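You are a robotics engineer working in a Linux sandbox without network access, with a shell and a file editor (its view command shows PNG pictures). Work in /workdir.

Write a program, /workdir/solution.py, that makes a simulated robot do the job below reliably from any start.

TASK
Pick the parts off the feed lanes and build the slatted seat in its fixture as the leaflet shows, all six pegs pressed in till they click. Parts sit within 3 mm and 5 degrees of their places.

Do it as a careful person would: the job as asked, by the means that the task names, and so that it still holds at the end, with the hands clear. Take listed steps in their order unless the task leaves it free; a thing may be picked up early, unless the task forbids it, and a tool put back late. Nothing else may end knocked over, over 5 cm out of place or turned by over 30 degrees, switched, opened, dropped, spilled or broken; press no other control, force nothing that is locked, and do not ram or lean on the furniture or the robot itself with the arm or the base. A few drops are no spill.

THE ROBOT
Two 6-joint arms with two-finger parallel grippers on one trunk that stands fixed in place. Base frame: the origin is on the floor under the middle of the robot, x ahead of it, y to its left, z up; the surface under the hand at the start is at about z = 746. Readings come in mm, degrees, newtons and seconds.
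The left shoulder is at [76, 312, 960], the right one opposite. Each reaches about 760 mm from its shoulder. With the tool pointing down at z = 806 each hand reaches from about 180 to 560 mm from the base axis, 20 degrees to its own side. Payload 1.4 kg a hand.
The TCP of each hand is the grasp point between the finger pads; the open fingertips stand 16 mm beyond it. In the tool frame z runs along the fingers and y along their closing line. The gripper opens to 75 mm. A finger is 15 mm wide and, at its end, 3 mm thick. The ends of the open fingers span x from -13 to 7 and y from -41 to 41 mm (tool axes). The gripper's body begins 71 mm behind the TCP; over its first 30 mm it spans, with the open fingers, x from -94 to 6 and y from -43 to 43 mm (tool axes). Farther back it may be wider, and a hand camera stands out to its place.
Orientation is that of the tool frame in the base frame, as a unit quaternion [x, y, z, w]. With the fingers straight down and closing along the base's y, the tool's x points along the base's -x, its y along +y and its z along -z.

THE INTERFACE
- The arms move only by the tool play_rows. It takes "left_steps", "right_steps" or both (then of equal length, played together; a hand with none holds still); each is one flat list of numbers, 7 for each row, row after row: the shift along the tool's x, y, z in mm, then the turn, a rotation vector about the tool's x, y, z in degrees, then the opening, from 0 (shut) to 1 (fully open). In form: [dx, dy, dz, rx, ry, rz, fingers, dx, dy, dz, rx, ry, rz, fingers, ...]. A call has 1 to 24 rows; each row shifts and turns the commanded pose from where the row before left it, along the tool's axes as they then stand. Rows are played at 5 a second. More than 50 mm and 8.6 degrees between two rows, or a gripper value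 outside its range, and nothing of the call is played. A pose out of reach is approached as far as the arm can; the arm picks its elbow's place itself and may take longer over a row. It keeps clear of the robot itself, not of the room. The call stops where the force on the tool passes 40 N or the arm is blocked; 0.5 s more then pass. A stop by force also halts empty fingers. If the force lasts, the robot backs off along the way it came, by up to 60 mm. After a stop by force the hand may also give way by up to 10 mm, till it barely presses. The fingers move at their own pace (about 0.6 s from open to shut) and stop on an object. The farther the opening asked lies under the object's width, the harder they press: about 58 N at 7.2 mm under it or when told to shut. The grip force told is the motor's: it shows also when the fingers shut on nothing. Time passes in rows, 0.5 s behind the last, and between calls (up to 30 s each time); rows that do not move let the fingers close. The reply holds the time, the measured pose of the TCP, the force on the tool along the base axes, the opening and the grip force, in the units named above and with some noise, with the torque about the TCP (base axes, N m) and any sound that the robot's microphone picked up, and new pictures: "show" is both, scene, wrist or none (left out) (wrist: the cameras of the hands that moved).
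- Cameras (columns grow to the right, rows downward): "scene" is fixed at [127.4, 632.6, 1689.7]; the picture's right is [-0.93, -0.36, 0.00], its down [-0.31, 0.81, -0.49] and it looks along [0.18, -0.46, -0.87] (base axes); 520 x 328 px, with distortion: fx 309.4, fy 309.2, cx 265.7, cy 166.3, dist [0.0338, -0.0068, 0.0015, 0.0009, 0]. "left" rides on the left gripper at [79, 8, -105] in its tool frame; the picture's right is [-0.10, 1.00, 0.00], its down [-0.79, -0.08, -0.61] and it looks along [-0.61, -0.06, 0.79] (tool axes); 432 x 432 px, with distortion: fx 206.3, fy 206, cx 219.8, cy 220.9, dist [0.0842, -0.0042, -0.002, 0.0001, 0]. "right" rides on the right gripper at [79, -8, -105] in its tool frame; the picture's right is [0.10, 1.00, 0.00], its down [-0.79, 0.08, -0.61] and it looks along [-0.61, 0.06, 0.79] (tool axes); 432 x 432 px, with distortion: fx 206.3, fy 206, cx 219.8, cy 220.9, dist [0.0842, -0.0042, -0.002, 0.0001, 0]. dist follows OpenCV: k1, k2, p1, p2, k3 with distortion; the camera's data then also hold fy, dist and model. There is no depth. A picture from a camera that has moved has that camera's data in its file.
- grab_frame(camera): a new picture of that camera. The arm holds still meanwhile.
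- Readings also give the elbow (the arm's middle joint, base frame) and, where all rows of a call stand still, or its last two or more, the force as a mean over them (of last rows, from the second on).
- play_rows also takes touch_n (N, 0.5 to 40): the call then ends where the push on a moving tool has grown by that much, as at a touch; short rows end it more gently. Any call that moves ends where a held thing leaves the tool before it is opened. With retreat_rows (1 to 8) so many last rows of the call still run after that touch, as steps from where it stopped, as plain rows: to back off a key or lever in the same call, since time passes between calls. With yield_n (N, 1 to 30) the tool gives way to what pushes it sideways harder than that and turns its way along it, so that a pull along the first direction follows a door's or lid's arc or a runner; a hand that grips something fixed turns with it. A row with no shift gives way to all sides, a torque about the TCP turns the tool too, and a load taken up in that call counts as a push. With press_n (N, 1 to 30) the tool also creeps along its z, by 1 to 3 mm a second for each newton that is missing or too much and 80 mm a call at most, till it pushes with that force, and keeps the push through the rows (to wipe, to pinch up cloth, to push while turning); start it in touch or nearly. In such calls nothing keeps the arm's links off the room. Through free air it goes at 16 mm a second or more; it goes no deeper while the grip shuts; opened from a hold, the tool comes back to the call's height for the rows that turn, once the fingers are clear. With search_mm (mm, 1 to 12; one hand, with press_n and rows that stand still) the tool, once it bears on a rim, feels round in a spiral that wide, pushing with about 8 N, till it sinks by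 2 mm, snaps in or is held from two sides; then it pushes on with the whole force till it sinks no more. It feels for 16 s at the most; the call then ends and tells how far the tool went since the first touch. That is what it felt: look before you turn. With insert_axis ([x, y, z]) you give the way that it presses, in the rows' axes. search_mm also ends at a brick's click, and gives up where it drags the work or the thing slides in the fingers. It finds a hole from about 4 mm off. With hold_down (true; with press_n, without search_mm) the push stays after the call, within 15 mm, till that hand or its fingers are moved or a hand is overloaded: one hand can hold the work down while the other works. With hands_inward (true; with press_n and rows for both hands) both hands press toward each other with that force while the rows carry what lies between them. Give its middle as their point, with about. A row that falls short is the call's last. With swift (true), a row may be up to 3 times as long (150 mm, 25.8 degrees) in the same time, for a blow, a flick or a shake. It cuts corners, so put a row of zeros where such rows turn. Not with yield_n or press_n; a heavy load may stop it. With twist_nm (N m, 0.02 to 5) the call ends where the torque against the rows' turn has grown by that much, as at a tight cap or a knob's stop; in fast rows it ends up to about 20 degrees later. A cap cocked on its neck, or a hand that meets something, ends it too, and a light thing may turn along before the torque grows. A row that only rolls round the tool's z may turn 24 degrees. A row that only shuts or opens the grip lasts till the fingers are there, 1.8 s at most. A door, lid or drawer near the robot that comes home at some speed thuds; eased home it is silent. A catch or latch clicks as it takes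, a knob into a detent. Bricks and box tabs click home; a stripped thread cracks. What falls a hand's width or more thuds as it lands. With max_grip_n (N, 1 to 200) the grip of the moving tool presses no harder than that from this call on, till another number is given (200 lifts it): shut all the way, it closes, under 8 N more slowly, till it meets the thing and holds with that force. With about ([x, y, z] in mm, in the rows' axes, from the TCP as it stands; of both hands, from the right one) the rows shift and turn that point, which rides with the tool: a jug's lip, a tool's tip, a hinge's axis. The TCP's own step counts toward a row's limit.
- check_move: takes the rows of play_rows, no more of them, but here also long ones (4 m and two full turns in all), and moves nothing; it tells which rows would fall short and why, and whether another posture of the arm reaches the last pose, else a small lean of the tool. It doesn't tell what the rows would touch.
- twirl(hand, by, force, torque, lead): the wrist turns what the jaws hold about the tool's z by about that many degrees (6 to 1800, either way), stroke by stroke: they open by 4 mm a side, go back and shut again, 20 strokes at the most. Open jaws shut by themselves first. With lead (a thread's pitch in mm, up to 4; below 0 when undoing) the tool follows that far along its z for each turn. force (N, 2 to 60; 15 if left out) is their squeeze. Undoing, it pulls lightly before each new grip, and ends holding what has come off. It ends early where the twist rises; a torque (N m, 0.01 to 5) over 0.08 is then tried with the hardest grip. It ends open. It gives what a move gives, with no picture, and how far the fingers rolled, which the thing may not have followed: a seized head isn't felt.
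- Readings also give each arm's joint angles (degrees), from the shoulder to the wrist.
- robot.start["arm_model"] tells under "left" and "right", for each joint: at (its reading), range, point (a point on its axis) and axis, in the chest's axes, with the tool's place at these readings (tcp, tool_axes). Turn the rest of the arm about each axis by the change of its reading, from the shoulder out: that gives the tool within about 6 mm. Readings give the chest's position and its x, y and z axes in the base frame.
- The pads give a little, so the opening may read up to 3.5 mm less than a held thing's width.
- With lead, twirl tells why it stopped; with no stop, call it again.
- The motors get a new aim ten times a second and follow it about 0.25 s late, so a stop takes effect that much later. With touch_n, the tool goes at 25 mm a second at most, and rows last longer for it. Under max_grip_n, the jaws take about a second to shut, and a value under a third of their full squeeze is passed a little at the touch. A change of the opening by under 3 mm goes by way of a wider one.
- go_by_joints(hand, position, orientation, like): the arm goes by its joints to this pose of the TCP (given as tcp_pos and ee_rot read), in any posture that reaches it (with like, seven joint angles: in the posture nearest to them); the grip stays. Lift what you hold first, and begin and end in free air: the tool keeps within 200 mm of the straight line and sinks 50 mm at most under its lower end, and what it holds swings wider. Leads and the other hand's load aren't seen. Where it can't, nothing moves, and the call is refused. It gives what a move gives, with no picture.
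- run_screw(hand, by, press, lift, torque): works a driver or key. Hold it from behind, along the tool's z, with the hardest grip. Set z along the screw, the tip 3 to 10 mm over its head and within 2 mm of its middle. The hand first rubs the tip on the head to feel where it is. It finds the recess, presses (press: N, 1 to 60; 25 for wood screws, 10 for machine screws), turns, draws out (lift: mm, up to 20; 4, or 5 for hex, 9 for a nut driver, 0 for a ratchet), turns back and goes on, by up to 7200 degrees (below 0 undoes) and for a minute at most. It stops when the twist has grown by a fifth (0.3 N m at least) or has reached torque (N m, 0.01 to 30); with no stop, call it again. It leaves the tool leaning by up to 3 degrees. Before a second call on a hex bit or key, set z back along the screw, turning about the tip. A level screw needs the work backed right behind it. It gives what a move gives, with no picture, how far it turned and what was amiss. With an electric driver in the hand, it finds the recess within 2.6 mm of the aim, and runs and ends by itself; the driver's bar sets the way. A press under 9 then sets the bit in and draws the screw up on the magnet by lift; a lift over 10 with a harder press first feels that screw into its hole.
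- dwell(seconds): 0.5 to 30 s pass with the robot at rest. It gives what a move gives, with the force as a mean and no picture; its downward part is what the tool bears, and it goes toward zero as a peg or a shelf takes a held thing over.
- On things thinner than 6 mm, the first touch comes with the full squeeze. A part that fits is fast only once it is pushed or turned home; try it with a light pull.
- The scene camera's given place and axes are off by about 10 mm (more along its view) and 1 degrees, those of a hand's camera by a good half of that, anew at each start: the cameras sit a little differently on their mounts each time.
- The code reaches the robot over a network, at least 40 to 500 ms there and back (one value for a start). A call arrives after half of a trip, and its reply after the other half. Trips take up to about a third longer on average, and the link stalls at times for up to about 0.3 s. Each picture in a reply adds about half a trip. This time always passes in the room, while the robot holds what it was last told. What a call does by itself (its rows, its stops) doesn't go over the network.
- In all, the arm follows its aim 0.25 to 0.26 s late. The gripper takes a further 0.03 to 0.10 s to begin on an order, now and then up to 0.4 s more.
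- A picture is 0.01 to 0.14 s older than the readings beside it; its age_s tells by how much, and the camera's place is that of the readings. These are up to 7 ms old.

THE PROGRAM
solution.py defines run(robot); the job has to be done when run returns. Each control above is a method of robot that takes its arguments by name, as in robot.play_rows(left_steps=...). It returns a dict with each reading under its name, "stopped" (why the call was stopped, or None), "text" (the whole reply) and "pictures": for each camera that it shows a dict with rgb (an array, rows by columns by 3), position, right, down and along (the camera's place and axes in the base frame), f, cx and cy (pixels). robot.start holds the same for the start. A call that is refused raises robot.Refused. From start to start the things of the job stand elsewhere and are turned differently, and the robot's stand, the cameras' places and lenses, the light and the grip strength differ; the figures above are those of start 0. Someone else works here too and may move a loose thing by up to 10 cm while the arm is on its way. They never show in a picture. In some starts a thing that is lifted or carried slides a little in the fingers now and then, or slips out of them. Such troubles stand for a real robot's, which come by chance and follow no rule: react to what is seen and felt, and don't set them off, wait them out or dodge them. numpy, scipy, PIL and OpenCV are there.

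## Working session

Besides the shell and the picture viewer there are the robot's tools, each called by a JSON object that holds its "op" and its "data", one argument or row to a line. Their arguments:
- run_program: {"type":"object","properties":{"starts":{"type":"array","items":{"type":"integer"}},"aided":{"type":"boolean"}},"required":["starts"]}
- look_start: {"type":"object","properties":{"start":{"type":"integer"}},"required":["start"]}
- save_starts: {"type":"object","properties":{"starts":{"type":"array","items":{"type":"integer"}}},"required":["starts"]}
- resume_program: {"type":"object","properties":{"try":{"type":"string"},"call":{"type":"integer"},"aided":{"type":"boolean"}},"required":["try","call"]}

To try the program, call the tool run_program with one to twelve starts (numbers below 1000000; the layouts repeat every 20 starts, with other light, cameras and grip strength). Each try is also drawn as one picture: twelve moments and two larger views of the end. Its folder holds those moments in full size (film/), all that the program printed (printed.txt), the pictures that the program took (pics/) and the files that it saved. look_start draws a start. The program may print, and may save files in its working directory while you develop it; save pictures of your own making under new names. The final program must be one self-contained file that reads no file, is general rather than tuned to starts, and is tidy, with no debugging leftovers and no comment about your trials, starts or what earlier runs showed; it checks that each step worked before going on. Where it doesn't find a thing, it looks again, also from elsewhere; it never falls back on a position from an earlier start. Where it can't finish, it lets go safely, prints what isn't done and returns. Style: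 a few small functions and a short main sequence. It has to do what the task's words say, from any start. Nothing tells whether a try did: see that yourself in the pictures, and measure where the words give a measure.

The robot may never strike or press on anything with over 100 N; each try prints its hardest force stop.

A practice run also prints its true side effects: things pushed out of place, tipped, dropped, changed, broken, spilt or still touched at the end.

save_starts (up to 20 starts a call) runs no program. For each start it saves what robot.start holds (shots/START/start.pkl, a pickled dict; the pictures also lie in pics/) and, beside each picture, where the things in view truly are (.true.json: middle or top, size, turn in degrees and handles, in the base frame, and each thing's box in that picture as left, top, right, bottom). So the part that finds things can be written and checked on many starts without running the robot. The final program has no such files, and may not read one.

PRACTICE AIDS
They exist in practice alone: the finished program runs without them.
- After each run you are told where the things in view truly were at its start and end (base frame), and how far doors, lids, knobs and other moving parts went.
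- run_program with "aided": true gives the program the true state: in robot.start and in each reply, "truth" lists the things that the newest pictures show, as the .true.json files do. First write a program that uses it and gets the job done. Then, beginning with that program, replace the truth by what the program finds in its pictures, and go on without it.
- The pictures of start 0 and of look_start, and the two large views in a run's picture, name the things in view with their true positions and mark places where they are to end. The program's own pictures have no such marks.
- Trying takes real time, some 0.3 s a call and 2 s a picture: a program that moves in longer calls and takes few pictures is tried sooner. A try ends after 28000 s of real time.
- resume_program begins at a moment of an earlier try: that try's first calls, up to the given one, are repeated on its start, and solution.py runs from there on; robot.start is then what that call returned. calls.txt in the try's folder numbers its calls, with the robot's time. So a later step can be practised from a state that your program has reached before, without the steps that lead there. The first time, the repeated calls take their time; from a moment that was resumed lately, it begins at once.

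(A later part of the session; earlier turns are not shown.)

```bash
cd /workdir && cat src/c_arm.py && cat src/y_main.py
```

```text
# ---------------------------------------------------------------- the arms

JOINT_RANGE = np.array([[-148, 173], [-88, 118], [22, 175], [-88, 88], [2, 178], [-118, 118]], float)
LINK_MASSES = ((1, (0, 0, 130), 1.3), (2, (-50, 0, 120), 0.9), (3, (0, 0, 40), 0.4), (4, (0, 0, 20), 0.35),
               (5, (8, 0, 70), 0.7))


def joint_axes(side):
    return np.array([(0, 0, -side), (0, 1, 0), (0, 1, 0), (0, 1, 0), (-side, 0, 0), (0, 0, -side)], float)


def link_frames(side, joints):
    """The frame behind each joint and last that of the tool, in the robot's base frame."""
    links = ((60, 300 * side, 960), (20, 0, 0), (0, 0, 264), (-60, 0, 245), (0, 0, 73.7), (0, 0, 0))
    turns = joint_axes(side) * (joints - [0, 0, 0, 0, 90, 0])[..., None]
    steps = poses(np.concatenate([np.broadcast_to(links, turns.shape), turns], -1))
    return list(itertools.accumulate([*np.moveaxis(steps, -3, 0), pose(44, 0, 166.5)], np.matmul))


def solve_joints(side, tools):
    """The joint angles for tool poses in the base frame; beyond reach, the elbow's leaves its range."""
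    x, z = tools[..., :3, 0], tools[..., :3, 2]
    wrist = tools[..., :3, 3] - 166.5 * z - 44 * x - [60, 300 * side, 960]
    yaw, out = np.arctan2(wrist[..., 1], wrist[..., 0]), unit(wrist * [1, 1, 0])
    across = np.cross([0, 0, 1], out)
    pitch = np.arctan2(dot(z, out), z[..., 2]) % (2 * np.pi)
    r, h = dot(wrist, out) - 20 - 73.7 * np.sin(pitch), wrist[..., 2] - 73.7 * np.cos(pitch)
    bend = np.arccos(np.clip((r * r + h * h - 264 ** 2 - 252.2 ** 2) / (2 * 264 * 252.2), -1, 1))
    shoulder = np.arctan2(r, h) - np.arctan2(252.2 * np.sin(bend), 264 + 252.2 * np.cos(bend))
    elbow, unrolled = bend + np.arctan2(60, 245), unit(np.cross(across, z))
    roll = np.arctan2(dot(x, np.cross(z, unrolled)), dot(x, unrolled))
    lean = np.pi / 2 + side * np.arcsin(np.clip(dot(z, across), -1, 1))
    return np.degrees(np.stack([-side * yaw, shoulder, elbow, pitch - shoulder - elbow, lean, -side * roll], -1))


def trunk_gap(readings, opening):
    """How far the hand keeps from the space round the arms' platform, which the robot does not let it enter."""
    sides = [(x, max(opening / 2 + 20.5, 36), -57) for x in (3, -91)] + [(-90, 36, -136), (0, opening / 2 + 3.5, 0)]
    points = apply(readings, [*sides, *np.multiply(sides, [1, -1, 1]), (94, 0, -126)])
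    return np.maximum(points[..., 0] - 170, points[..., 2] - 877).min(-1)


def gravity_torques(side, joints):
    frames = np.array(link_frames(side, joints)[:6])
    axes, moments = np.einsum("jab,jb->ja", frames[:, :3, :3], joint_axes(side)), np.zeros((6, 3))
    for link, centre, mass in LINK_MASSES:
        moments[:link + 1] += (apply(frames[link], centre) - frames[:link + 1, :3, 3]) * mass * 9.81e-3
    return moments[:, 0] * axes[:, 1] - moments[:, 1] * axes[:, 0]


class Calibration:
    """A Kalman filter for where an arm's camera truly is at given joint readings.

    Its state: the base's shift and turn, the joints' offsets, their flex under the arm's weight, the
    camera's shift on its mount, and a rest that only holds near the last posture.
    """
    REST = np.array([1.0, 1.0, 1.0, 0.25, 0.25, 0.25])

    def __init__(self, side, mount):
        self.side, self.mount, self.base, self.joints = side, mount, np.eye(4), np.zeros(6)
        self.state = np.r_[np.zeros(10), 0, 0.03, 0, 0.85, 1.8, 0, np.zeros(12)]
        self.cov = spread(15, 15, 4, 3, 1, 1, 2, 2, 2, 4, 0.01, 0.12, 0.2, 0.4, 0.6, 0.01,
                          1.5, 1.5, 1.5, 0.5, 0.5, 0.5, *self.REST)

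    def camera(self, joints, state=None, torques=None):
        s = self.state if state is None else state
        torques = gravity_torques(self.side, joints) if torques is None else torques
        tool = link_frames(self.side, joints + s[4:10] + s[10:16] * torques)[-1]
        return pose(*s[:3], rz=s[3]) @ self.base @ tool @ self.mount @ pose(*s[16:22] + s[22:])

    def joints_for(self, tools):
        """Roughly the joint readings at which the tool truly has these poses."""
        s = self.state
        tools = inv(pose(*s[:3], rz=s[3]) @ self.base) @ tools @ self.mount @ inv(self.mount @ pose(*s[16:22]))
        return solve_joints(self.side, tools) - s[4:10] - s[10:16] * [0, 11, 5, 0, 0, 0]

    def predict(self, joints):
        """The camera's pose and covariance."""
        keep = 0.9 * np.exp(-norm(joints - self.joints) / 30)
        fade = np.r_[np.ones(22), [keep] * 6]
        self.state, self.joints = self.state * fade, joints
        self.cov = self.cov * np.outer(fade, fade) + spread(*np.zeros(22), *self.REST) * (1 - keep ** 2)
        torques = gravity_torques(self.side, joints)
        self.guess = self.camera(joints, None, torques)
        self.slope = np.array([twist(inv(self.guess) @ self.camera(joints, self.state + 0.01 * axis, torques))
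                               for axis in np.eye(28)]).T / 0.01
        return self.guess, self.slope @ self.cov @ self.slope.T

    def update(self, view):
        before = self.slope @ self.cov @ self.slope.T
        gain = self.cov @ self.slope.T @ inv(before)
        self.state = self.state + gain @ twist(inv(self.guess) @ view.pose)
        self.cov = self.cov - gain @ (before - view.cov) @ gain.T


def told_camera(picture):
    axes = np.array([picture["right"], picture["down"], picture["along"]]).T
    return pose(*picture["position"], *Rotation.from_matrix(axes).as_rotvec(degrees=True))


class Arm:
    """One arm. Its moves take true tool poses in the world frame."""

    def __init__(self, robot, name):
        self.robot, self.name, self.side = robot, name, 1 if name == "left" else -1
        self.load, self.fingers, self.heard = None, 1.0, ""
        self.read(robot.start)
        self.aim, self.lag = self.reading, np.eye(4)
        self.told_mount = inv(self.reading) @ told_camera(robot.start["pictures"][name])
        self.calibration = Calibration(self.side, self.told_mount)

    def read(self, reply):
        turn = Rotation.from_quat(reply[self.name + "_ee_rot"]).as_rotvec(degrees=True)
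        self.reading = pose(*reply[self.name + "_tcp_pos"], *turn)
        self.opening, self.reply = reply[self.name + "_grip_width"], reply
        self.force = np.array(reply[self.name + "_ft_force"])

    @property
    def joints(self):
        return solve_joints(self.side, self.reading)

    @property
    def mount(self):
        return self.calibration.mount

    def tool(self, joints=None):
        return self.calibration.camera(self.joints if joints is None else joints) @ inv(self.mount)

    def held(self):
        """The pose of the load in the tool's frame."""
        return self.mount @ self.load.pose

    def carried(self):
        """The pose of the load in the world."""
        return self.tool() @ self.held()

    def holding(self, at):
        """The tool pose that puts the load at this pose."""
        return at @ inv(self.held())

    def reading_for(self, goal):
        """The pose that the arm reads when its tool truly is at the goal."""
        reading = inv(self.calibration.base) @ goal
        for _ in range(3):
            joints = solve_joints(self.side, reading)
            reading = link_frames(self.side, joints)[-1] @ inv(self.tool(joints)) @ goal
        return reading

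    def slack(self, goals, opening=None):
        """The degrees left to the end of a joint's range at each goal, or with an opening the mm to the trunk if less.

        Those of a stretched elbow count less, as they give little more reach.
        """
        joints = self.calibration.joints_for(goals)
        slack = np.minimum(joints - JOINT_RANGE[:, 0], JOINT_RANGE[:, 1] - joints).min(-1)
        slack = np.minimum(slack, 0.45 * (joints[..., 2] - JOINT_RANGE[2, 0]))
        return np.minimum(slack, trunk_gap(link_frames(self.side, joints)[-1], opening)) if opening else slack

    def within_reach(self, goal):
        """The goal, with the tool leaning outward as far as the arm needs it to."""
        out = goal[:3, 3] - apply(self.calibration.base, [60, 300 * self.side, 0])
        axis, leans = np.cross(out, [0, 0, 1]) / norm(out[:2]), []
        for angle in range(0, 46, 3):
            leans.append(about(goal[:3, 3], pose(0, 0, 0, *axis * angle)) @ goal)
            if self.slack(leans[-1]) > 4:
                break
        return max(leans, key=self.slack)

    def off_trunk(self, aim):
        """The aim, with the hand leaning away from the trunk as far as it has to."""
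        leans = about(aim[:3, 3], poses(grid(*[[0]] * 4, range(16), [0]))) @ aim
        return leans[np.minimum(trunk_gap(leans, max(self.opening, 75 * self.fingers)), 3).argmax()]

    def send(self, rows, options):
        """Have these rows played. Returns whether they were played to their end."""
        try:
            self.read(self.robot.play_rows(**{self.name + "_steps": np.ravel(rows).tolist()}, **options))
        except self.robot.Refused:
            print("! refused") #D
            self.read(self.robot.dwell(seconds=0.5))
            return False
        self.heard += self.reply["text"]
        return not (self.reply["stopped"] or "out of reach" in self.reply["text"])

    def play(self, path, wait=0, free=True, **options):
        """Play a path of readings. In free air the arm's present lag behind its aim is made up for."""
        if free:
            self.lag = inv(self.reading) @ self.aim
        rows = []
        for point in path:
            point = self.off_trunk(point @ self.lag)
            step = twist(inv(self.aim) @ point)
            count = int(max(norm(step[:3]) / 45, norm(step[3:]) / 8)) + 1
            points = [between(self.aim, point, k / count) for k in range(count + 1)]
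            rows += [[*twist(inv(a) @ b), self.fingers] for a, b in zip(points, points[1:])]
            self.aim = point
        rows += [[0, 0, 0, 0, 0, 0, self.fingers]] * wait
        for k in range(0, len(rows), 24):
            stopped = not self.send(np.array(rows[k:k + 24], float), options)
            if stopped:
                self.aim, self.lag = self.reading, np.eye(4)
            if self.load and self.opening < 4:
                kind, self.load = self.load.kind, None
                raise Failed(f"the {kind} slipped out of the fingers")
            if stopped:
                return False
        return True

    def move(self, *goals, speed=30, **options):
        """Go through the goals in straight lines, at that many mm a row."""
        path, last = [], self.reading
        for goal in map(self.reading_for, goals):
            count = int(norm(goal[:3, 3] - last[:3, 3]) / speed) + 1
            path += [between(last, goal, (k + 1) / count) for k in range(count)]
            last = goal
        return self.play(path, **options)

    def press(self, *goals, speed=3, **options):
        """Aim through goals that lie beyond what the tool touches: the soft joints turn that into a push."""
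        path, last = [], self.aim @ inv(self.lag)
        for goal in map(self.reading_for, goals):
            step = twist(inv(last) @ goal)
            count = int(max(norm(step[:3]), 1.5 * norm(step[3:])) / speed) + 1
            path += [between(last, goal, (k + 1) / count) for k in range(count)]
            last = goal
        return self.play(path, free=False, **options)

    def relax(self):
        self.press(self.tool(), speed=6)

    def swing(self, goal):
        """Go to the goal by the joints, starting and stopping softly. The shoulder lifts where the load would hang low."""
        change = solve_joints(self.side, self.reading_for(goal)) - self.joints
        count = int(max(abs(change[:3]).max() / 4, abs(change).max() / 6)) + 2
        shares = (1 - np.cos(np.linspace(0, np.pi, count + 1)[1:])) / 2
        path = self.joints + change * shares[:, None]
        for joints in path if self.load else ():
            while apply(self.tool(joints) @ self.held(), self.load.shape.corners)[:, 2].min() < 88:
                joints[1] -= 0.5
        return self.play(link_frames(self.side, path)[-1])

    def settle(self, goal, within, most=15):
        """Move to the goal, and on in small steps against the joints' friction until the readings agree."""
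        for k, share in enumerate((1, 0.7, *[0.45] * 8)):
            miss = twist(inv(self.tool()) @ goal)
            if norm(miss * [1, 1, 1, 1.5, 1.5, 1.5]) < within + 0.25 * k or not self.move(between(self.tool(), goal, share)):
                break
        print("    settled", k, twist(inv(self.tool()) @ goal)) #D
        if norm((goal - self.tool())[:3, 3]) > most:
            raise Failed(f"the {self.name} hand did not get to its place")

    def grip(self, opening, **options):
        wait = 2 + int(abs(opening / 75 - self.fingers) * 4)
        self.fingers = min(opening / 75, 1.0)
        self.play([], wait=wait, free=False, **options)

    def picture(self):
        """A picture taken once the arm is at rest."""
        for _ in range(4):
            picture, before = self.robot.grab_frame(camera=self.name)["pictures"][self.name], self.reading
            self.reading = told_camera(picture) @ inv(self.told_mount)
            if norm((self.reading - before)[:3, 3]) < 2:
                break
            print("  moved", twist(inv(before) @ self.reading)) #D
        return picture

    def view(self, picture=None, joints=None):
        view = View(picture or self.picture(), *self.calibration.predict(self.joints if joints is None else joints))
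        view.mask_hand(self.mount, self.opening)
        return view


# ---------------------------------------------------------------- the job

def in_the_way(cell):
    """The loose pegs that lie where the seat is to be."""
    return [peg for peg in cell.all("peg") if (abs(apply(peg.pose, PEG_POINTS)[:, :2]) < 149).all(1).any()]


def next_step(cell):
    """Do the next thing that the leaflet asks for."""
    if cell.unclicked():
        return press_peg(cell, cell.unclicked()[0])
    kind = next(kind for kind in SLOTS if cell.free_slots(kind))
    _save(cell, kind) #D
    if not cell.all(kind):
        raise Failed(f"no {kind} was found")
    if kind == "peg":
        return fit_peg(cell)
    if in_the_way(cell):
        return move_peg(cell, in_the_way(cell)[0])
    return fit_part(cell, kind)


def let_go(cell, arm):
    """Put down what the arm holds, and take the open hand clear."""
    if arm.load:
        (put_down_peg if arm.load.kind == "peg" else put_down_part)(cell, arm)
    elif not arm.fingers:
        arm.grip(max(arm.opening + 10, PEG_OPENING))
    park(arm)


def left_to_do(cell):
    places = [f"place a {kind}" for kind in SLOTS for _ in cell.free_slots(kind)]
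    return places + ["click a peg home"] * (len(cell.free_slots("peg")) + len(cell.unclicked()))


def assemble(cell):
    """Build the seat step by step. At first and after a setback, free the hands and look for whatever is missing."""
    under_way = False
    while left_to_do(cell) and cell.setbacks < 9:
        before = len(left_to_do(cell))
        try:
            if not under_way:
                scene = cell.busy.tool()
                for arm in cell.arms:
                    let_go(cell, arm)
                take_stock(cell, scene)
            next_step(cell)
            under_way = True
        except (Failed, cell.robot.Refused) as failure:
            print(f"Setback: {failure}.")
            _save(cell, "setback") #D
            under_way = False
        cell.setbacks = 0 if len(left_to_do(cell)) < before else cell.setbacks + 1


def withdraw(cell, arm):
    """Take the hand clear at the end, with its fingers open."""
    try:
        let_go(cell, arm)
    except (Failed, cell.robot.Refused):
        arm.load = None
        arm.grip(75)
        arm.move(arm.within_reach(raised(arm.tool(), 80)))


def run(robot):
    cell = Cell(robot)
    try:
        for arm in cell.arms:
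            make_way(cell, arm)
            calibrate(cell, arm)
        assemble(cell)
    except (Failed, robot.Refused) as failure:
        print(f"Stopped: {failure}.")
    for arm in cell.arms:
        withdraw(cell, arm)
    undone = ", ".join(left_to_do(cell))
    print(f"Not done: {undone}." if undone else "Done: the seat is built and all pegs are home.")
```

```bash
cd /workdir && cat src/e_hold.py && cat src/f_parts.py
```

```text
# ---------------------------------------------------------------- taking and holding

TOO_AWKWARD = 25
SLIDES = poses(grid(range(-12, 13, 3), [0], range(-9, 10, 3), [0], range(-15, 16, 3), [0]))


def strain(arm, tools, opening):
    """A cost that grows as these tool poses, or those a little above them, near the arm's limits."""
    slack = np.minimum(arm.slack(tools, opening), arm.slack(raised(tools, 35)))
    return 10 * np.exp(-np.maximum(slack, -9) / 3)


def awkwardness(arm, tools, opening, things):
    """The strain at each of these tool poses, plus a cost that grows as the hand nears one of the things."""
    cost, hand = strain(arm, tools, opening), hand_points(arm, opening)
    reached = cost < 30
    for chunk in np.array_split(np.argwhere(reached), reached.sum() // 300 + 1):
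        index = tuple(chunk.T)
        cost[index] += 18 * np.exp(-np.maximum(room(apply(tools[index], hand), things).min(1), -5) / 2.1)
    return np.where(reached, cost, 200)


def cheapest(costs):
    return np.unravel_index(costs.argmin(), costs.shape)


def in_grip(arm, *sigma):
    """The covariance of the load, from its spreads along and about the tool's axes."""
    back = adjoint(inv(arm.held()))
    return back @ spread(*sigma) @ back.T


def droops(held):
    """The slides outward and the swings of a held peg. It is too small to show a slide toward the camera."""
    ways = [(0, 0, 1, 0, 0, 0), (0, 0, 0, 0, 1, 0), (0, 0, 0, *np.cross([0, 1, 0], held[:3, 2]))]
    return about(np.array([0, 0, 10]), poses(grid((0, 2, 4, 6), range(-15, 16, 3), range(-24, 25, 4)) @ ways))


def check_load(cell, arm):
    """Look, and return where the held thing is. It may have slid in the fingers."""
    view, load = arm.view(), arm.load
    load.cov = load.cov + in_grip(arm, 0.4, 0.1, 0.4, 0.7, 0.5, 0.2)
    slides, play = (droops(arm.held()), 0.7) if load.kind == "peg" else (SLIDES, 2)
    places = view.pose @ inv(arm.mount) @ slides @ arm.held()
    refind(view, load, places, in_grip(arm, play, 0.5, play, 3, 2, 1), cell.things())
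    return cell.look(arm, view=view).pose @ load.pose


def lift(cell, arm, thing, held, sigma):
    """Lift the thing that the fingers have shut on, and see how it lies in them."""
    cell.loose.remove(thing)
    arm.load = Thing(thing.kind, thing.shape, inv(arm.mount) @ held, RIGID, True)
    arm.load.cov = thing.cov + in_grip(arm, *sigma)
    arm.move(raised(arm.tool(), 15), speed=6)
    arm.move(arm.within_reach(raised(arm.tool(), 70)))
    check_load(cell, arm)


def release(arm, things, height):
    """Open the fingers, add what they held to these things, and lift the hand that high off it."""
    thing, arm.load = Thing(arm.load.kind, arm.load.shape, arm.carried(), spread(1, 1, 2, 2, 1.5, 0.5)), None
    things.append(thing)
    back_off(arm, height)
    return thing


def back_off(arm, height):
    arm.grip(arm.opening + 10)
    arm.move(backed(arm.tool(), 20), speed=7)
    arm.move(arm.within_reach(raised(arm.tool(), height - 20)))


# ---------------------------------------------------------------- slats and rails

GRASPS = grid((0, 90, -90, 180), (0, 180), (38, 0, -38), (0, 10, -10, 20, -20, 35, -35), (0, 5, -5, 10, -10))
FROM_TOP = GRASPS[:, 0] == 0
GRASP_COSTS = abs(GRASPS - [0, 0, 38, 0, 0]) @ [1 / 15, 0, 1 / 30, 1 / 8, 0] + (GRASPS[:, 4] / 7) ** 2
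SQUEEZED = poses(np.sign(GRASPS[:, 4:]) * [0, 0, 0, -2, 0, 0])
ASIDES = poses(grid([0], (0, 4, -4), *[[0]] * 4))
JOLTS = poses(grid((-3, 0, 3), range(-6, 7, 3), range(-12, 13, 4), (-6, 0, 6), (-4, -2, 0, 2, 4), [0]))
SEATED = spread(0.4, 0.4, 0.3, 0.3, 0.1, 0.15)


def grasps_of(shape):
    """The tool's poses in a part's frame: on each of its faces, either way round, shifted along, pitched and rolled."""
    grasps = []
    for face, turn, offset, pitch, roll in GRASPS:
        width, height = shape.size[:0:-1] if face % 180 else shape.size[1:]
        pads = pose(-offset, 0, (height + width * np.radians(abs(roll))) / 2 - 6.5) @ DOWN @ pose(ry=pitch) @ pose(rx=roll)
        grasps.append(backed(pose(rx=face) @ pose(rz=turn) @ pads, 8))
    return np.array(grasps)


def width_in(shape, grasp):
    return shape.size[abs(grasp[:3, 1]).argmax()]


def grasp_costs(arm, shape, places, these, things, asides=ASIDES):
    """What it costs to have the open hand on a part, for each of its places and each of these grasps."""
    grasps = grasps_of(shape)[these]
    tools, costs = places[:, None, None] @ grasps[:, None] @ asides, np.zeros((len(places), len(grasps)))
    for width in shape.size[1:]:
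        alike = [width_in(shape, grasp) == width for grasp in grasps]
        costs[:, alike] = awkwardness(arm, tools[:, alike], width + 14, things).min(2)
    return costs


def seat_costs(cell, arm, tools, width):
    """What it costs to work a part into its slot at each of these tool poses: that needs play and a bent elbow."""
    play, elbow = np.minimum(arm.slack(tools, width), 18), np.minimum(arm.calibration.joints_for(tools)[..., 2], 54)
    return awkwardness(arm, tools, width + 10, cell.fixed + cell.placed) + 0.3 * (18 - play) + 0.5 * (54 - elbow)


def next_part(cell, kind):
    """Share out the loose parts of this kind to the free slots. Returns the first job: cost, arm, part, grasp, slot."""
    parts, grasps = cell.all(kind), grasps_of(SHAPES[kind])[FROM_TOP]
    slots = np.array([[slot, slot @ pose(rz=180)] for slot in cell.free_slots(kind)])
    places = np.array([part.pose for part in parts])
    picks = np.stack([grasp_costs(arm, SHAPES[kind], places, FROM_TOP, cell.things()) for arm in cell.arms], 1)
    seated = slots[:, :, None] @ grasps @ SQUEEZED[FROM_TOP]
    seats = np.stack([seat_costs(cell, arm, seated, SHAPES[kind].size[1]) for arm in cell.arms], 2)
    costs = picks[:, None, None] + seats + GRASP_COSTS[FROM_TOP] + cell.doubt(2, len(grasps))
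    least = costs.min((2, 3, 4))
    part, slot = min(zip(*linear_sum_assignment(least)), key=lambda job: (in_lane(parts[job[0]]), least[job]))
    way, arm, grasp = cheapest(costs[part, slot])
    print("plan", least[linear_sum_assignment(least)], cell.arms[arm].name, twist(parts[part].pose), twist(slots[slot, way])[[0, 1, 5]], GRASPS[FROM_TOP][grasp], picks[part, arm, grasp].round(1)) #D
    return least[part, slot], cell.arms[arm], parts[part], grasps[grasp], slots[slot, way]


def ease_in(cell, arm, tool, opening):
    """Shift the tool aside a little, so that the open fingers pass between the part and its neighbours."""
    shifts = grid([0], range(-5, 6), *[[0]] * 4)
    free = room(apply(tool @ poses(shifts), hand_points(arm, opening)), cell.things(), 5).min(1)
    return tool @ pose(*shifts[np.argmax(free - abs(shifts[:, 1]) / 10)])


def look_at_part(cell, arm, part):
    """Look at a part from near by, and make sure that it still lies as it was seen."""
    before, part.cov = part.pose, part.cov + spread(1, 1, 1, 0.5, 0.2, 0.2)
    view = cell.look(arm)
    if merit(part) < 0.7 or not in_lane(part):
        refind(view, part, part.pose @ JOLTS, JOLTED, cell.things(part))
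        cell.look(arm)
    if merit(part) < 0.5 - 0.02 * cell.setbacks or merit(part) < 0.75 and norm((part.pose - before)[:3, 3]) > 7:
        cell.forget(part)
        raise Failed(f"a {part.kind} is no longer where it was seen")


def pick_part(cell, arm, part, grasp):
    width = width_in(part.shape, grasp)
    make_way(cell, arm)
    arm.fingers = (width + 14) / 75
    if norm(twist(inv(arm.tool()) @ backed(part.pose @ grasp, 70))) > 50:
        travel(arm, backed(part.pose @ grasp, 50))
    for gap in (60, 26):
        arm.settle(arm.within_reach(backed(part.pose @ grasp, gap)), 2.5)
        look_at_part(cell, arm, part)
    tool = ease_in(cell, arm, part.pose @ grasp, width + 14)
    arm.settle(backed(tool, 20), 1)
    arm.move(backed(tool, 8), speed=6)
    arm.settle(tool, 1.2, most=5)
    print("at grasp", twist(inv(tool) @ arm.tool())) #D
    arm.grip(0)
    print("opening", arm.opening) #D
    if abs(arm.opening - width) > 5:
        cell.forget(part)
        raise Failed(f"the fingers missed the {part.kind}")
    held = twist(inv(arm.tool()) @ part.pose @ grasp) * [1, 0, 1, 0, 1, 0]
    lift(cell, arm, part, pose(*held) @ inv(grasp), (1, 0.5, 1, 2.5, 0.7, 0.7))
    print("in hand", twist(arm.held() @ grasp)) #D


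def under_grip(arm, at):
    """The frame of a part at this pose, moved along it to where the fingers hold it."""
    return at @ pose(inv(arm.held())[0, 3])


def seat_miss(arm, slot):
    return twist(inv(under_grip(arm, slot)) @ under_grip(arm, arm.carried()))


def high_wall(arm, slot):
    """The side of its slot, along the slot's y, at which the held part has a high wall: 1, -1 or 0."""
    return round(np.sign(slot[0, 3]) * slot[0, 1]) * (arm.load.kind == "pale slat")


def bear_down(arm, slot, spot, push):
    """Press the held part down, and sideways toward a spot in its slot by aiming that far past it.

    The push tips the wrist. At a high wall that would keep the part's foot off it, so there the aim tips back.
    """
    miss, frame, wall = seat_miss(arm, slot), under_grip(arm, slot), high_wall(arm, slot)
    roll = 0.3 * push * wall * (spot[1] * wall > 0)
    aim = pose(*spot + push * unit(1.5 * spot - miss[:2]), miss[2] - 14, rx=roll, rz=-miss[5] * push / 10)
    arm.press(arm.holding(frame @ aim @ inv(frame) @ slot), speed=4)
    print("  bear", abs(spot).argmax(), push * np.sign(spot.sum()), seat_miss(arm, slot), arm.force) #D
    return seat_miss(arm, slot)


def stroke(arm, slot, spot):
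    """Slide the held part till it has passed a spot in its slot or has dropped in. False if it meets a stop."""
    for push in (6, 14, 22):
        miss = bear_down(arm, slot, spot, push)
        if dot(miss[:2] - spot, spot) > 0 or miss[2] < 0.5:
            return True
    return False


def work_in(arm, slot):
    """Slide the held part to and fro till it has dropped into its slot or meets stops all round. Returns its height."""
    first, stops = int(arm.load.kind != "side rail"), 0
    for k in range(12):
        axis, miss = (first + k // 2) % 2, seat_miss(arm, slot)
        if miss[2] < 0.5 or stops == 4:
            break
        way = -way if k % 2 else np.copysign(1, -miss[axis])
        stops = 0 if stroke(arm, slot, np.eye(2)[axis] * way * (2 + k / 4)) else stops + 1
    height = seat_miss(arm, slot)[2]
    arm.relax()
    return height


def set_on(cell, arm, slot):
    """Bring the held part over its slot, looking twice, and lower it onto the rim. Slats keep off the high walls."""
    rim = 19 if arm.load.kind == "cross rail" else 10
    at = lambda height, aside: arm.holding(slot @ pose(0, -aside * high_wall(arm, slot), height))
    for height in (50, 30):
        arm.settle(arm.within_reach(at(height, 1.5)), 2)
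        check_load(cell, arm)
    arm.move(at(rim + 9, 1.5))
    arm.settle(at(rim + 4, 0.5), 1)
    print("hover", seat_miss(arm, slot)) #D
    arm.press(at(rim - 12, 0))
    print("down", seat_miss(arm, slot), arm.force) #D


def off_slot(part, slot):
    return abs(apply(part.pose, part.shape.corners) - apply(slot, part.shape.corners)).max() > 3.5


def check_seat(cell, arm, part, slot):
    """See that a part that was let go lies in its slot. In doubt, look at it from other sides as well."""
    view, others = cell.look(arm), cell.things(part)
    print("seen", twist(inv(slot) @ part.pose), merit(part)) #D
    seen, part.pose, part.cov = part.pose, slot, SEATED
    refind(view, part, raised(slot, 8) @ JOLTS, JOLTED, others)
    if off_slot(part, slot) or merit(part) < 0.55:
        guesses = [slot, seen, part.pose, *(raised(slot, 5) @ pose(rx=roll) for roll in (-18, 18))]
        views = [view, *look_over(cell, slot)]
        fits = [fit_to_views(part.kind, at, views, others) for at in guesses]
        print("doubt", *[(int(e), twist(inv(slot) @ p.pose), round(merit(p), 2)) for e, p in fits]) #D
        part.pose = max(fits, key=lambda fit: fit[0])[1].pose
    print("placed", part.kind, twist(inv(slot) @ part.pose), merit(part), _true(cell, part)) #D
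    if off_slot(part, slot):
        cell.placed.remove(part)
        cell.loose.append(part)
        raise Failed(f"a {part.kind} does not lie in its place")
    part.pose, part.cov = slot, SEATED


def seat_part(cell, arm, slot):
    """Work the held part into its slot, see that no corner of it is caught on the rim, and let go of it."""
    corners = arm.load.shape.corners
    for highest in (6, 7, 8, 9):
        set_on(cell, arm, slot)
        felt = work_in(arm, slot)
        print("relaxed", seat_miss(arm, slot), arm.force) #D
        heights = (apply(inv(slot) @ check_load(cell, arm), corners) - corners)[:, 2]
        print("heights", round(felt, 1), heights.mean().round(1), heights.max().round(1), _true(cell, Thing("", None, slot, None))) #D
        if min(felt + 2.5, heights.mean()) < 3 and heights.max() < highest:
            return check_seat(cell, arm, release(arm, cell.placed, 90), slot)
        print("retry", arm.load.kind, twist(slot)[:2]) #D
        arm.move(raised(arm.tool(), 30), speed=6)
    raise Failed(f"a {arm.load.kind} does not go into its place")


def free_rests(cell, shape, things):
    """The poses that a part can have in the lanes' free rests, each with a cost for the turning that is then left."""
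    goals = np.array([lane_pose(shape, 0, y, roll) @ pose(rz=turn)
                      for y in cell.rests for roll in (45, -45, 135, -135) for turn in (0, 180)])
    goals, plain = goals[[apart(goal, things) for goal in goals]], (GRASPS[:, 2:4] == [38, 0]).all(1)
    later = [grasp_costs(arm, shape, goals, plain, things) + 8 * GRASP_COSTS[plain] for arm in cell.arms]
    return goals, np.min(later, axis=(0, 2))


def put_down_part(cell, arm):
    """Lay the held part into free rests of a lane, with its top as far up as the hand can turn it."""
    goals, costs = free_rests(cell, arm.load.shape, cell.things())
    costs += awkwardness(arm, arm.holding(goals), arm.opening + 10, cell.things()) + cell.doubt(len(goals))
    goal = goals[np.argmin(costs + norm(goals - arm.carried(), axis=(1, 2)) / 200)]
    print("put down", costs.min(), twist(goal)) #D
    travel(arm, arm.holding(goal))
    arm.settle(arm.within_reach(arm.holding(raised(goal, 55))), 2)
    check_load(cell, arm)
    arm.settle(arm.holding(raised(goal, 20)), 1.5)
    arm.move(arm.holding(raised(goal, -6)), speed=4)
    part = release(arm, cell.loose, 70)
    look_at_part(cell, arm, part)


def move_part(cell, part):
    """Take a part that cannot be brought into its slot as it lies, and lay it down a better way."""
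    (goals, later), plans = free_rests(cell, part.shape, cell.things(part)), []
    for arm in cell.arms:
        picks = grasp_costs(arm, part.shape, part.pose[None], slice(None), cell.things())[0]
        these = np.flatnonzero(picks < 3 * TOO_AWKWARD)
        puts = grasp_costs(arm, part.shape, goals, these, cell.things(part), ASIDES[:1])
        costs = (picks + GRASP_COSTS + cell.doubt(len(GRASPS)))[these] + (puts + later[:, None]).min(0)
        plans += [(cost, arm, grasp) for cost, grasp, put in zip(costs, these, puts.min(0)) if put < 3 * TOO_AWKWARD]
    if not plans:
        cell.forget(part)
        raise Failed(f"a {part.kind} lies where the hands cannot take it")
    cost, arm, grasp = min(plans, key=lambda plan: plan[0])
    print("move part", cost, arm.name, GRASPS[grasp]) #D
    pick_part(cell, arm, part, grasps_of(part.shape)[grasp])
    put_down_part(cell, arm)


def fit_part(cell, kind):
    cost, arm, part, grasp, slot = next_part(cell, kind)
    if cost > 2 * TOO_AWKWARD:
        return move_part(cell, part)
    pick_part(cell, arm, part, grasp)
    _trouble(cell, arm, slot) #D
    travel(arm, arm.holding(slot))
    seat_part(cell, arm, slot)
```

```bash
cd /workdir && ls runs | tail -14 && grep -v settled runs/034_start407/trace.txt | grep -n -i -A3 -E "cross" | cut -c1-220 | head -90
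```

```text
033_start317
033_start319
034_start401
034_start407
034_start408
034_start409
034_start411
034_start412
034_start413
034_start414
034_start415
034_start416
034_start417
034_start419
14:part cross rail 0.9 0.91 [  -0.11 -330.38   37.28   45.49   -0.07   -0.07] -334.82284542497223
15-part pale slat 0.87 0.91 [  -0.07 -258.92   40.39   45.81   -0.18   -0.03] -267.1056382770539
16-part side rail 0.87 0.89 [  -0.07 -200.9    40.57   45.87    0.29   -0.05] -200.2575942368374
17-part brown slat 0.78 0.86 [  -0.16 -394.04   39.95   45.79   -0.13   -0.05] -402.2367761422836
--
26:part cross rail 0.87 0.9 [  0.16 407.16  37.13  45.35  -0.14   0.03] 402.6760233570466
27-part pale slat 0.86 0.91 [ -0.24 208.68  40.67  45.68  -0.04   0.06] 200.44695154502733
28-part brown slat 0.84 0.87 [  0.05 343.22  40.36  45.95  -0.25   0.11] 335.0849283832482
29-part pale slat 0.78 0.87 [ -0.19 478.99  40.36  46.05  -0.08  -0.01] 470.89382242553813
--
276:== checkpoint 356 cross rail rt=840
277-plan [8.59 0.91] left [ -0.   407.82  37.05  45.3   -0.05  -0.02] [-116.    0.  -90.] [ 0.  0. 38.  0.  0.] 0.6
278-  look77 left t=521.7 rt=846 cpu=83 c=360 innov [-0.1 -0.1 -0.2  0.  -0.1  0. ] cr1.00/130 le0.96/96 pe0.97/95 pe0.86/97 pe0.94/105 pe0.81/87
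279-  look78 left t=523.0 rt=849 cpu=83 c=362 innov [-0.2  0.2 -0.  -0.  -0.1  0. ] cr0.99/96 le0.96/96 pe0.97/95 pe0.86/97 pe0.94/105 pe0.81/87
--
282:  refind cross rail [ 0.34 -0.21 -0.15 -1.21  0.68 -0.27] 0.72 0.72 
283-  look79 left t=530.7 rt=860 cpu=84 c=369 innov [ 0.  0. -0.  0.  0. -0.] le0.96/96 pe0.97/95 pe0.86/97 pe0.94/105 pe0.81/87 cr*0.98/55
284-in hand [ 0.09  0.28 -1.43  1.36  0.26  0.2 ]
285:  refind cross rail [-0.38 -0.34 -2.26 -0.44  0.86 -0.05] 0.73 0.73 
286-  look80 left t=538.7 rt=874 cpu=84 c=374 innov [ 0.9 -0.5 -0.8  0.2  0.  -0.1] fi0.93/43 st1.00/47 pa0.76/121 pa1.00/26 pa0.94/32 br0.81/72 br0.84/90 si0.61/59 si0.99/49 le0.96/96 pe0.97/95 pe0.86/97 pe0.94/105 pe0.
287:  refind cross rail [-0.23 -0.48 -2.5  -0.58  1.46 -0.22] 0.64 0.65 
288-  look81 left t=540.2 rt=879 cpu=85 c=376 innov [ 0.5  0.1 -0.4  0.  -0.  -0. ] fi0.80/41 st1.00/44 pa0.82/114 pa1.00/10 pa1.00/20 br0.84/57 br0.78/83 si0.95/27 si1.00/49 cr0.81/12 le0.96/96 pe0.97/95 pe0.86/97 pe0.9
289-hover [-0.11 -0.64 21.7  -0.2   0.2   0.04]
290-down [ 0.11  0.6  11.19 -0.12 -0.34  0.03] [-0.1  0.8  0.4]
--
299:  refind cross rail [ 0.28 -0.97 -0.77 -1.93 -0.59 -0.52] 0.6 0.71 
300-  look82 left t=557.9 rt=1001 cpu=86 c=390 innov [ 0.1 -0.1  0.2  0.1 -0.   0.1] fi0.71/29 pa0.84/82 pa1.00/33 br0.91/60 br0.93/30 si1.00/19 si0.84/42 cr0.72/32 le0.96/96 pe0.97/95 pe0.86/97 pe0.94/105 pe0.81/87 cr*0
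301-heights 0.4 -0.2 2.1 true [-116.    0.   32.] yaw -90.0 tilt 2
302-  look83 left t=562.8 rt=1017 cpu=86 c=394 innov [0.2 0.1 0.7 0.1 0.1 0. ] fi0.92/131 st0.90/52 pa0.92/130 pa0.97/86 pa0.98/85 br0.94/66 br0.91/126 si0.83/140 si0.96/54 cr0.81/130 le0.96/96 pe0.97/95 pe0.86/97 pe0.94
--
304:  refind cross rail [ 0.06  0.22 -0.82 -0.44 -0.12 -0.09] 0.75 0.72 
305:placed cross rail [0. 0. 0. 0. 0. 0.] 0.698223011994669 true [-116.    0.   31.] yaw -90.0 tilt 0
306:== checkpoint 394 cross rail rt=1018
307-plan [8.58] right [   0.11 -330.51   37.68   45.39    0.13   -0.05] [116.   0.  90.] [  0.   0.  38. -35.  10.] 1.5
308-  look84 right t=573.6 rt=1029 cpu=88 c=399 innov [ 0.1  0.3  0.4 -0.3  0.5  0.1] fi0.89/186 st0.88/121 pa0.95/37 pa0.96/71 br0.85/18 br0.75/57 si0.88/116 si0.88/48 cr1.00/97 le0.96/96 pe0.97/95 pe0.86/97 pe0.94/105 
309-  look85 right t=575.2 rt=1032 cpu=89 c=401 innov [-0.4  0.3  0.4 -0.2  0.1 -0. ] fi0.89/179 st0.85/60 pa0.92/35 pa0.93/56 br0.80/14 br0.74/37 si0.87/97 si0.97/10 cr0.99/140 le0.96/96 pe0.97/95 pe0.86/97 pe0.94/105 p
--
312:  refind cross rail [-14.82   1.59  -8.12   2.42  11.83  -1.07] 0.13 0.3 JUMP
313-  look86 right t=584.3 rt=1045 cpu=89 c=410 innov [ 0.2 -0.3 -0.2 -0.   0.2  0.1] fi0.69/31 st0.86/122 pa0.93/35 pa0.96/68 br0.75/59 si0.93/114 si0.94/59 le0.96/96 pe0.97/95 pe0.86/97 pe0.94/105 pe0.81/87 cr*0.45/62
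314-in hand [11.49  0.71 -6.89 -1.81 12.95  0.29]
315:  refind cross rail [-14.73   1.06  -4.22   0.12   0.29  -0.02] 0.3 0.4 
316-  look87 right t=592.9 rt=1063 cpu=90 c=415 innov [-0.5 -1.5  1.  -0.2 -0.1  0. ] st0.77/29 pa0.77/69 br0.89/15 br0.78/51 si1.00/8 si0.89/89 cr1.00/11 le0.96/96 pe0.97/95 pe0.94/105 pe0.81/87 cr*0.39/63
317:  refind cross rail [-7.56  0.68 -1.9  -0.   -0.05  0.08] 0.3 0.28 
318-  look88 right t=594.6 rt=1069 cpu=91 c=417 innov [ 0.4  1.1  0.5 -0.1 -0.  -0.3] st0.68/57 pa0.96/46 br0.92/20 br0.97/38 si1.00/15 si0.98/91 cr0.86/8 le0.96/96 pe0.97/95 pe0.94/105 pe0.81/87 cr*0.39/63
319-hover [ 0.02 -0.88 23.95 -0.09 -0.08 -0.2 ]
320-down [ 0.99 -1.81 20.01 -0.52 -0.41  0.  ] [-3.6 -0.8  1.9]
--
348:  refind cross rail [ 3.71 -0.46  3.13 -0.39  2.75 -0.92] 0.02 0.29 JUMP
349-  look89 right t=642.8 rt=2034 cpu=93 c=451 innov [-1.2  0.6 -1.4  0.1  0.  -0.3] st0.86/42 pa0.96/37 pa0.50/8 br1.00/22 br0.78/41 si0.99/22 si0.89/36 le0.96/96 pe0.97/95 pe0.94/105 pe0.81/87 cr*0.47/40
350-heights 5.2 10.1 16.2 true [130.   1.  48.] yaw 84.0 tilt 11
351:retry cross rail [116.   0.]
352:  refind cross rail [  1.45   0.38  10.71  -2.1  -11.35   1.09] 0.25 0.39 JUMP
353-  look90 right t=646.5 rt=2102 cpu=94 c=454 innov [ 0.6  0.7  0.6  0.1  0.1 -0.1] st1.00/41 pa0.96/46 br1.00/20 br0.50/58 si0.71/16 si0.87/91 cr0.88/16 le0.96/96 pe0.97/95 pe0.94/105 pe0.81/87 cr*0.51/65
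354:  refind cross rail [ 4.15 -0.7  -1.29 -0.18  0.18  0.13] 0.27 0.39 
355-  look91 right t=651.0 rt=2138 cpu=95 c=459 innov [-1.1  0.4 -1.1  0.  -0.2 -0.3] st0.98/84 pa1.00/50 br0.94/27 br0.50/78 si0.61/19 si0.93/91 cr0.90/20 le0.96/96 pe0.97/95 pe0.81/47 pe0.94/105 pe0.81/87 cr*0.36/65
356-hover [ 2.43 -2.86 24.91 -0.71 -0.79  0.21]
357-down [ 1.6  -3.16 15.91 -0.74 -0.72  0.03] [-3.4 -2.7  5.6]
--
387:  refind cross rail [-13.03  -0.03  -6.41   0.03   7.35  -1.61] 0.19 0.3 
388-  look92 right t=708.1 rt=3112 cpu=97 c=501 innov [-0.8  2.1  0.9 -0.3  0.1 -0.3] st0.98/83 pa0.97/48 pa0.73/15 br0.87/26 br0.88/74 si0.62/24 si0.92/74 cr1.00/10 le0.96/96 pe0.97/95 pe0.70/66 pe0.94/105 pe0.81/87 cr*
389-heights 13.6 18.3 25.0 true [122.   9.  48.] yaw 86.0 tilt 11
390:retry cross rail [116.   0.]
391:  refind cross rail [ 4.84  1.8  16.    0.45 -2.84  0.54] 0.24 0.35 
392-  look93 right t=714.2 rt=3181 cpu=98 c=507 innov [ 0.4 -0.1  0.   0.2  0.  -0.1] st1.00/68 pa0.80/82 br0.83/29 br0.86/44 si0.52/19 si0.96/98 cr0.93/29 le0.96/96 pe0.97/95 pe0.96/24 pe0.94/105 pe0.81/87 cr*0.31/66
393:  refind cross rail [-13.55  -0.54   1.43  -2.2    2.67  -1.85] 0.08 0.4 JUMP
394-  look94 right t=716.0 rt=3185 cpu=98 c=509 innov [-0.   0.2 -0.3  0.  -0.  -0.1] st0.97/62 pa0.67/77 br0.94/28 br1.00/34 si0.91/13 si0.92/91 cr0.91/23 le0.96/96 pe0.97/95 pe0.92/34 pe0.94/105 pe0.81/87 cr*0.59/52
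395-hover [ 0.41 -1.23 21.59 -0.16 -0.17  0.12]
396-down [ 1.54 -1.36 20.48 -0.4  -0.57  0.13] [1.7 0.4 4.3]
--
427:  refind cross rail [-4.49 -0.04 -2.08 -0.77 -5.61 -0.06] 0.21 0.44 JUMP
428-  look95 right t=770.0 rt=3999 cpu=100 c=546 innov [-1.1 -0.3 -1.8  0.1 -0.  -0.1] fi1.00/8 st0.98/75 pa0.97/47 br0.94/25 br0.88/53 si0.07/20 si0.95/71 cr0.90/10 le0.96/96 pe0.97/95 pe0.79/102 pe0.94/105 pe0.81/87 cr
429-heights 17.8 17.3 33.7 true [116.   0.   9.] yaw 90.0 tilt 0
430:retry cross rail [116.   0.]
431:  refind cross rail [ 1.78 -1.06 -2.37 -1.14  2.4  -0.98] 0.37 0.36 
432-  look96 right t=774.5 rt=4046 cpu=101 c=550 innov [ 1.  -0.5 -1.4  0.1 -0.  -0.2] st1.00/79 pa0.63/82 br0.82/28 br0.94/34 si1.00/7 si0.93/95 cr0.89/32 le0.96/96 pe0.97/95 pe0.79/81 pe0.94/105 pe0.81/87 cr*0.46/80
433:  refind cross rail [ 1.59 -1.21 -2.56 -1.5   3.33 -1.45] 0.37 0.39 
434-  look97 right t=777.1 rt=4056 cpu=102 c=553 innov [ 0.4  0.2  0.6  0.   0.  -0.1] st0.98/75 pa0.97/51 br0.94/26 br0.94/34 si1.00/7 si0.96/88 cr0.91/21 le0.96/96 pe0.97/95 pe0.74/99 pe0.94/105 pe0.81/87 cr*0.47/78
435-hover [ 1.25 -1.22 23.93 -0.38 -0.46  0.11]
436-down [ 6.92 -4.   20.19 -1.07 -1.93  0.51] [1.8 0.7 2.3]
--
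468:  refind cross rail [-9.11  0.82  3.89  0.2  -0.33 -0.07] 0.19 0.51 JUMP
469-  look98 right t=836.2 rt=5503 cpu=104 c=596 innov [-0.9  0.1 -1.4 -0.  -0.1 -0.1] fi0.50/10 st0.98/71 pa0.97/47 br0.94/25 br1.00/42 si0.97/14 si0.93/77 cr1.00/10 le0.96/96 pe0.97/95 pe0.72/99 pe0.94/105 pe0.81/87 cr
470-heights 7.1 13.8 19.3 true [116.   0.   9.] yaw 90.0 tilt 0
471:retry cross rail [116.   0.]
472:Setback: a cross rail does not go into its place.
473-== checkpoint 597 setback rt=5566
474-put down 9.473691304247652 [   0.   -204.85   38.03  -45.      0.      0.  ]
475:  refind cross rail [-6.75  0.22 -1.03 -0.03 -2.25  0.14] 0.31 0.4 
476-  look99 right t=848.2 rt=5589 cpu=106 c=602 innov [-0.3 -0.8  0.6  0.1  0.1  0.1] fi0.84/59 st0.87/42 pa0.86/25 pa0.96/38 br0.70/41 si0.92/48 le0.96/96 pe0.97/95 pe0.72/99 pe0.94/105 pe0.81/87 cr*0.39/76
477-  look100 right t=863.4 rt=5618 cpu=107 c=617 innov [-0.2 -0.6  1.   0.1 -0.1 -0. ] fi0.96/40 st0.82/40 pa0.79/25 br0.67/28 si1.00/6 le0.96/96 pe0.97/95 pe0.72/99 pe0.94/105 pe0.81/87 cr0.11/113
```

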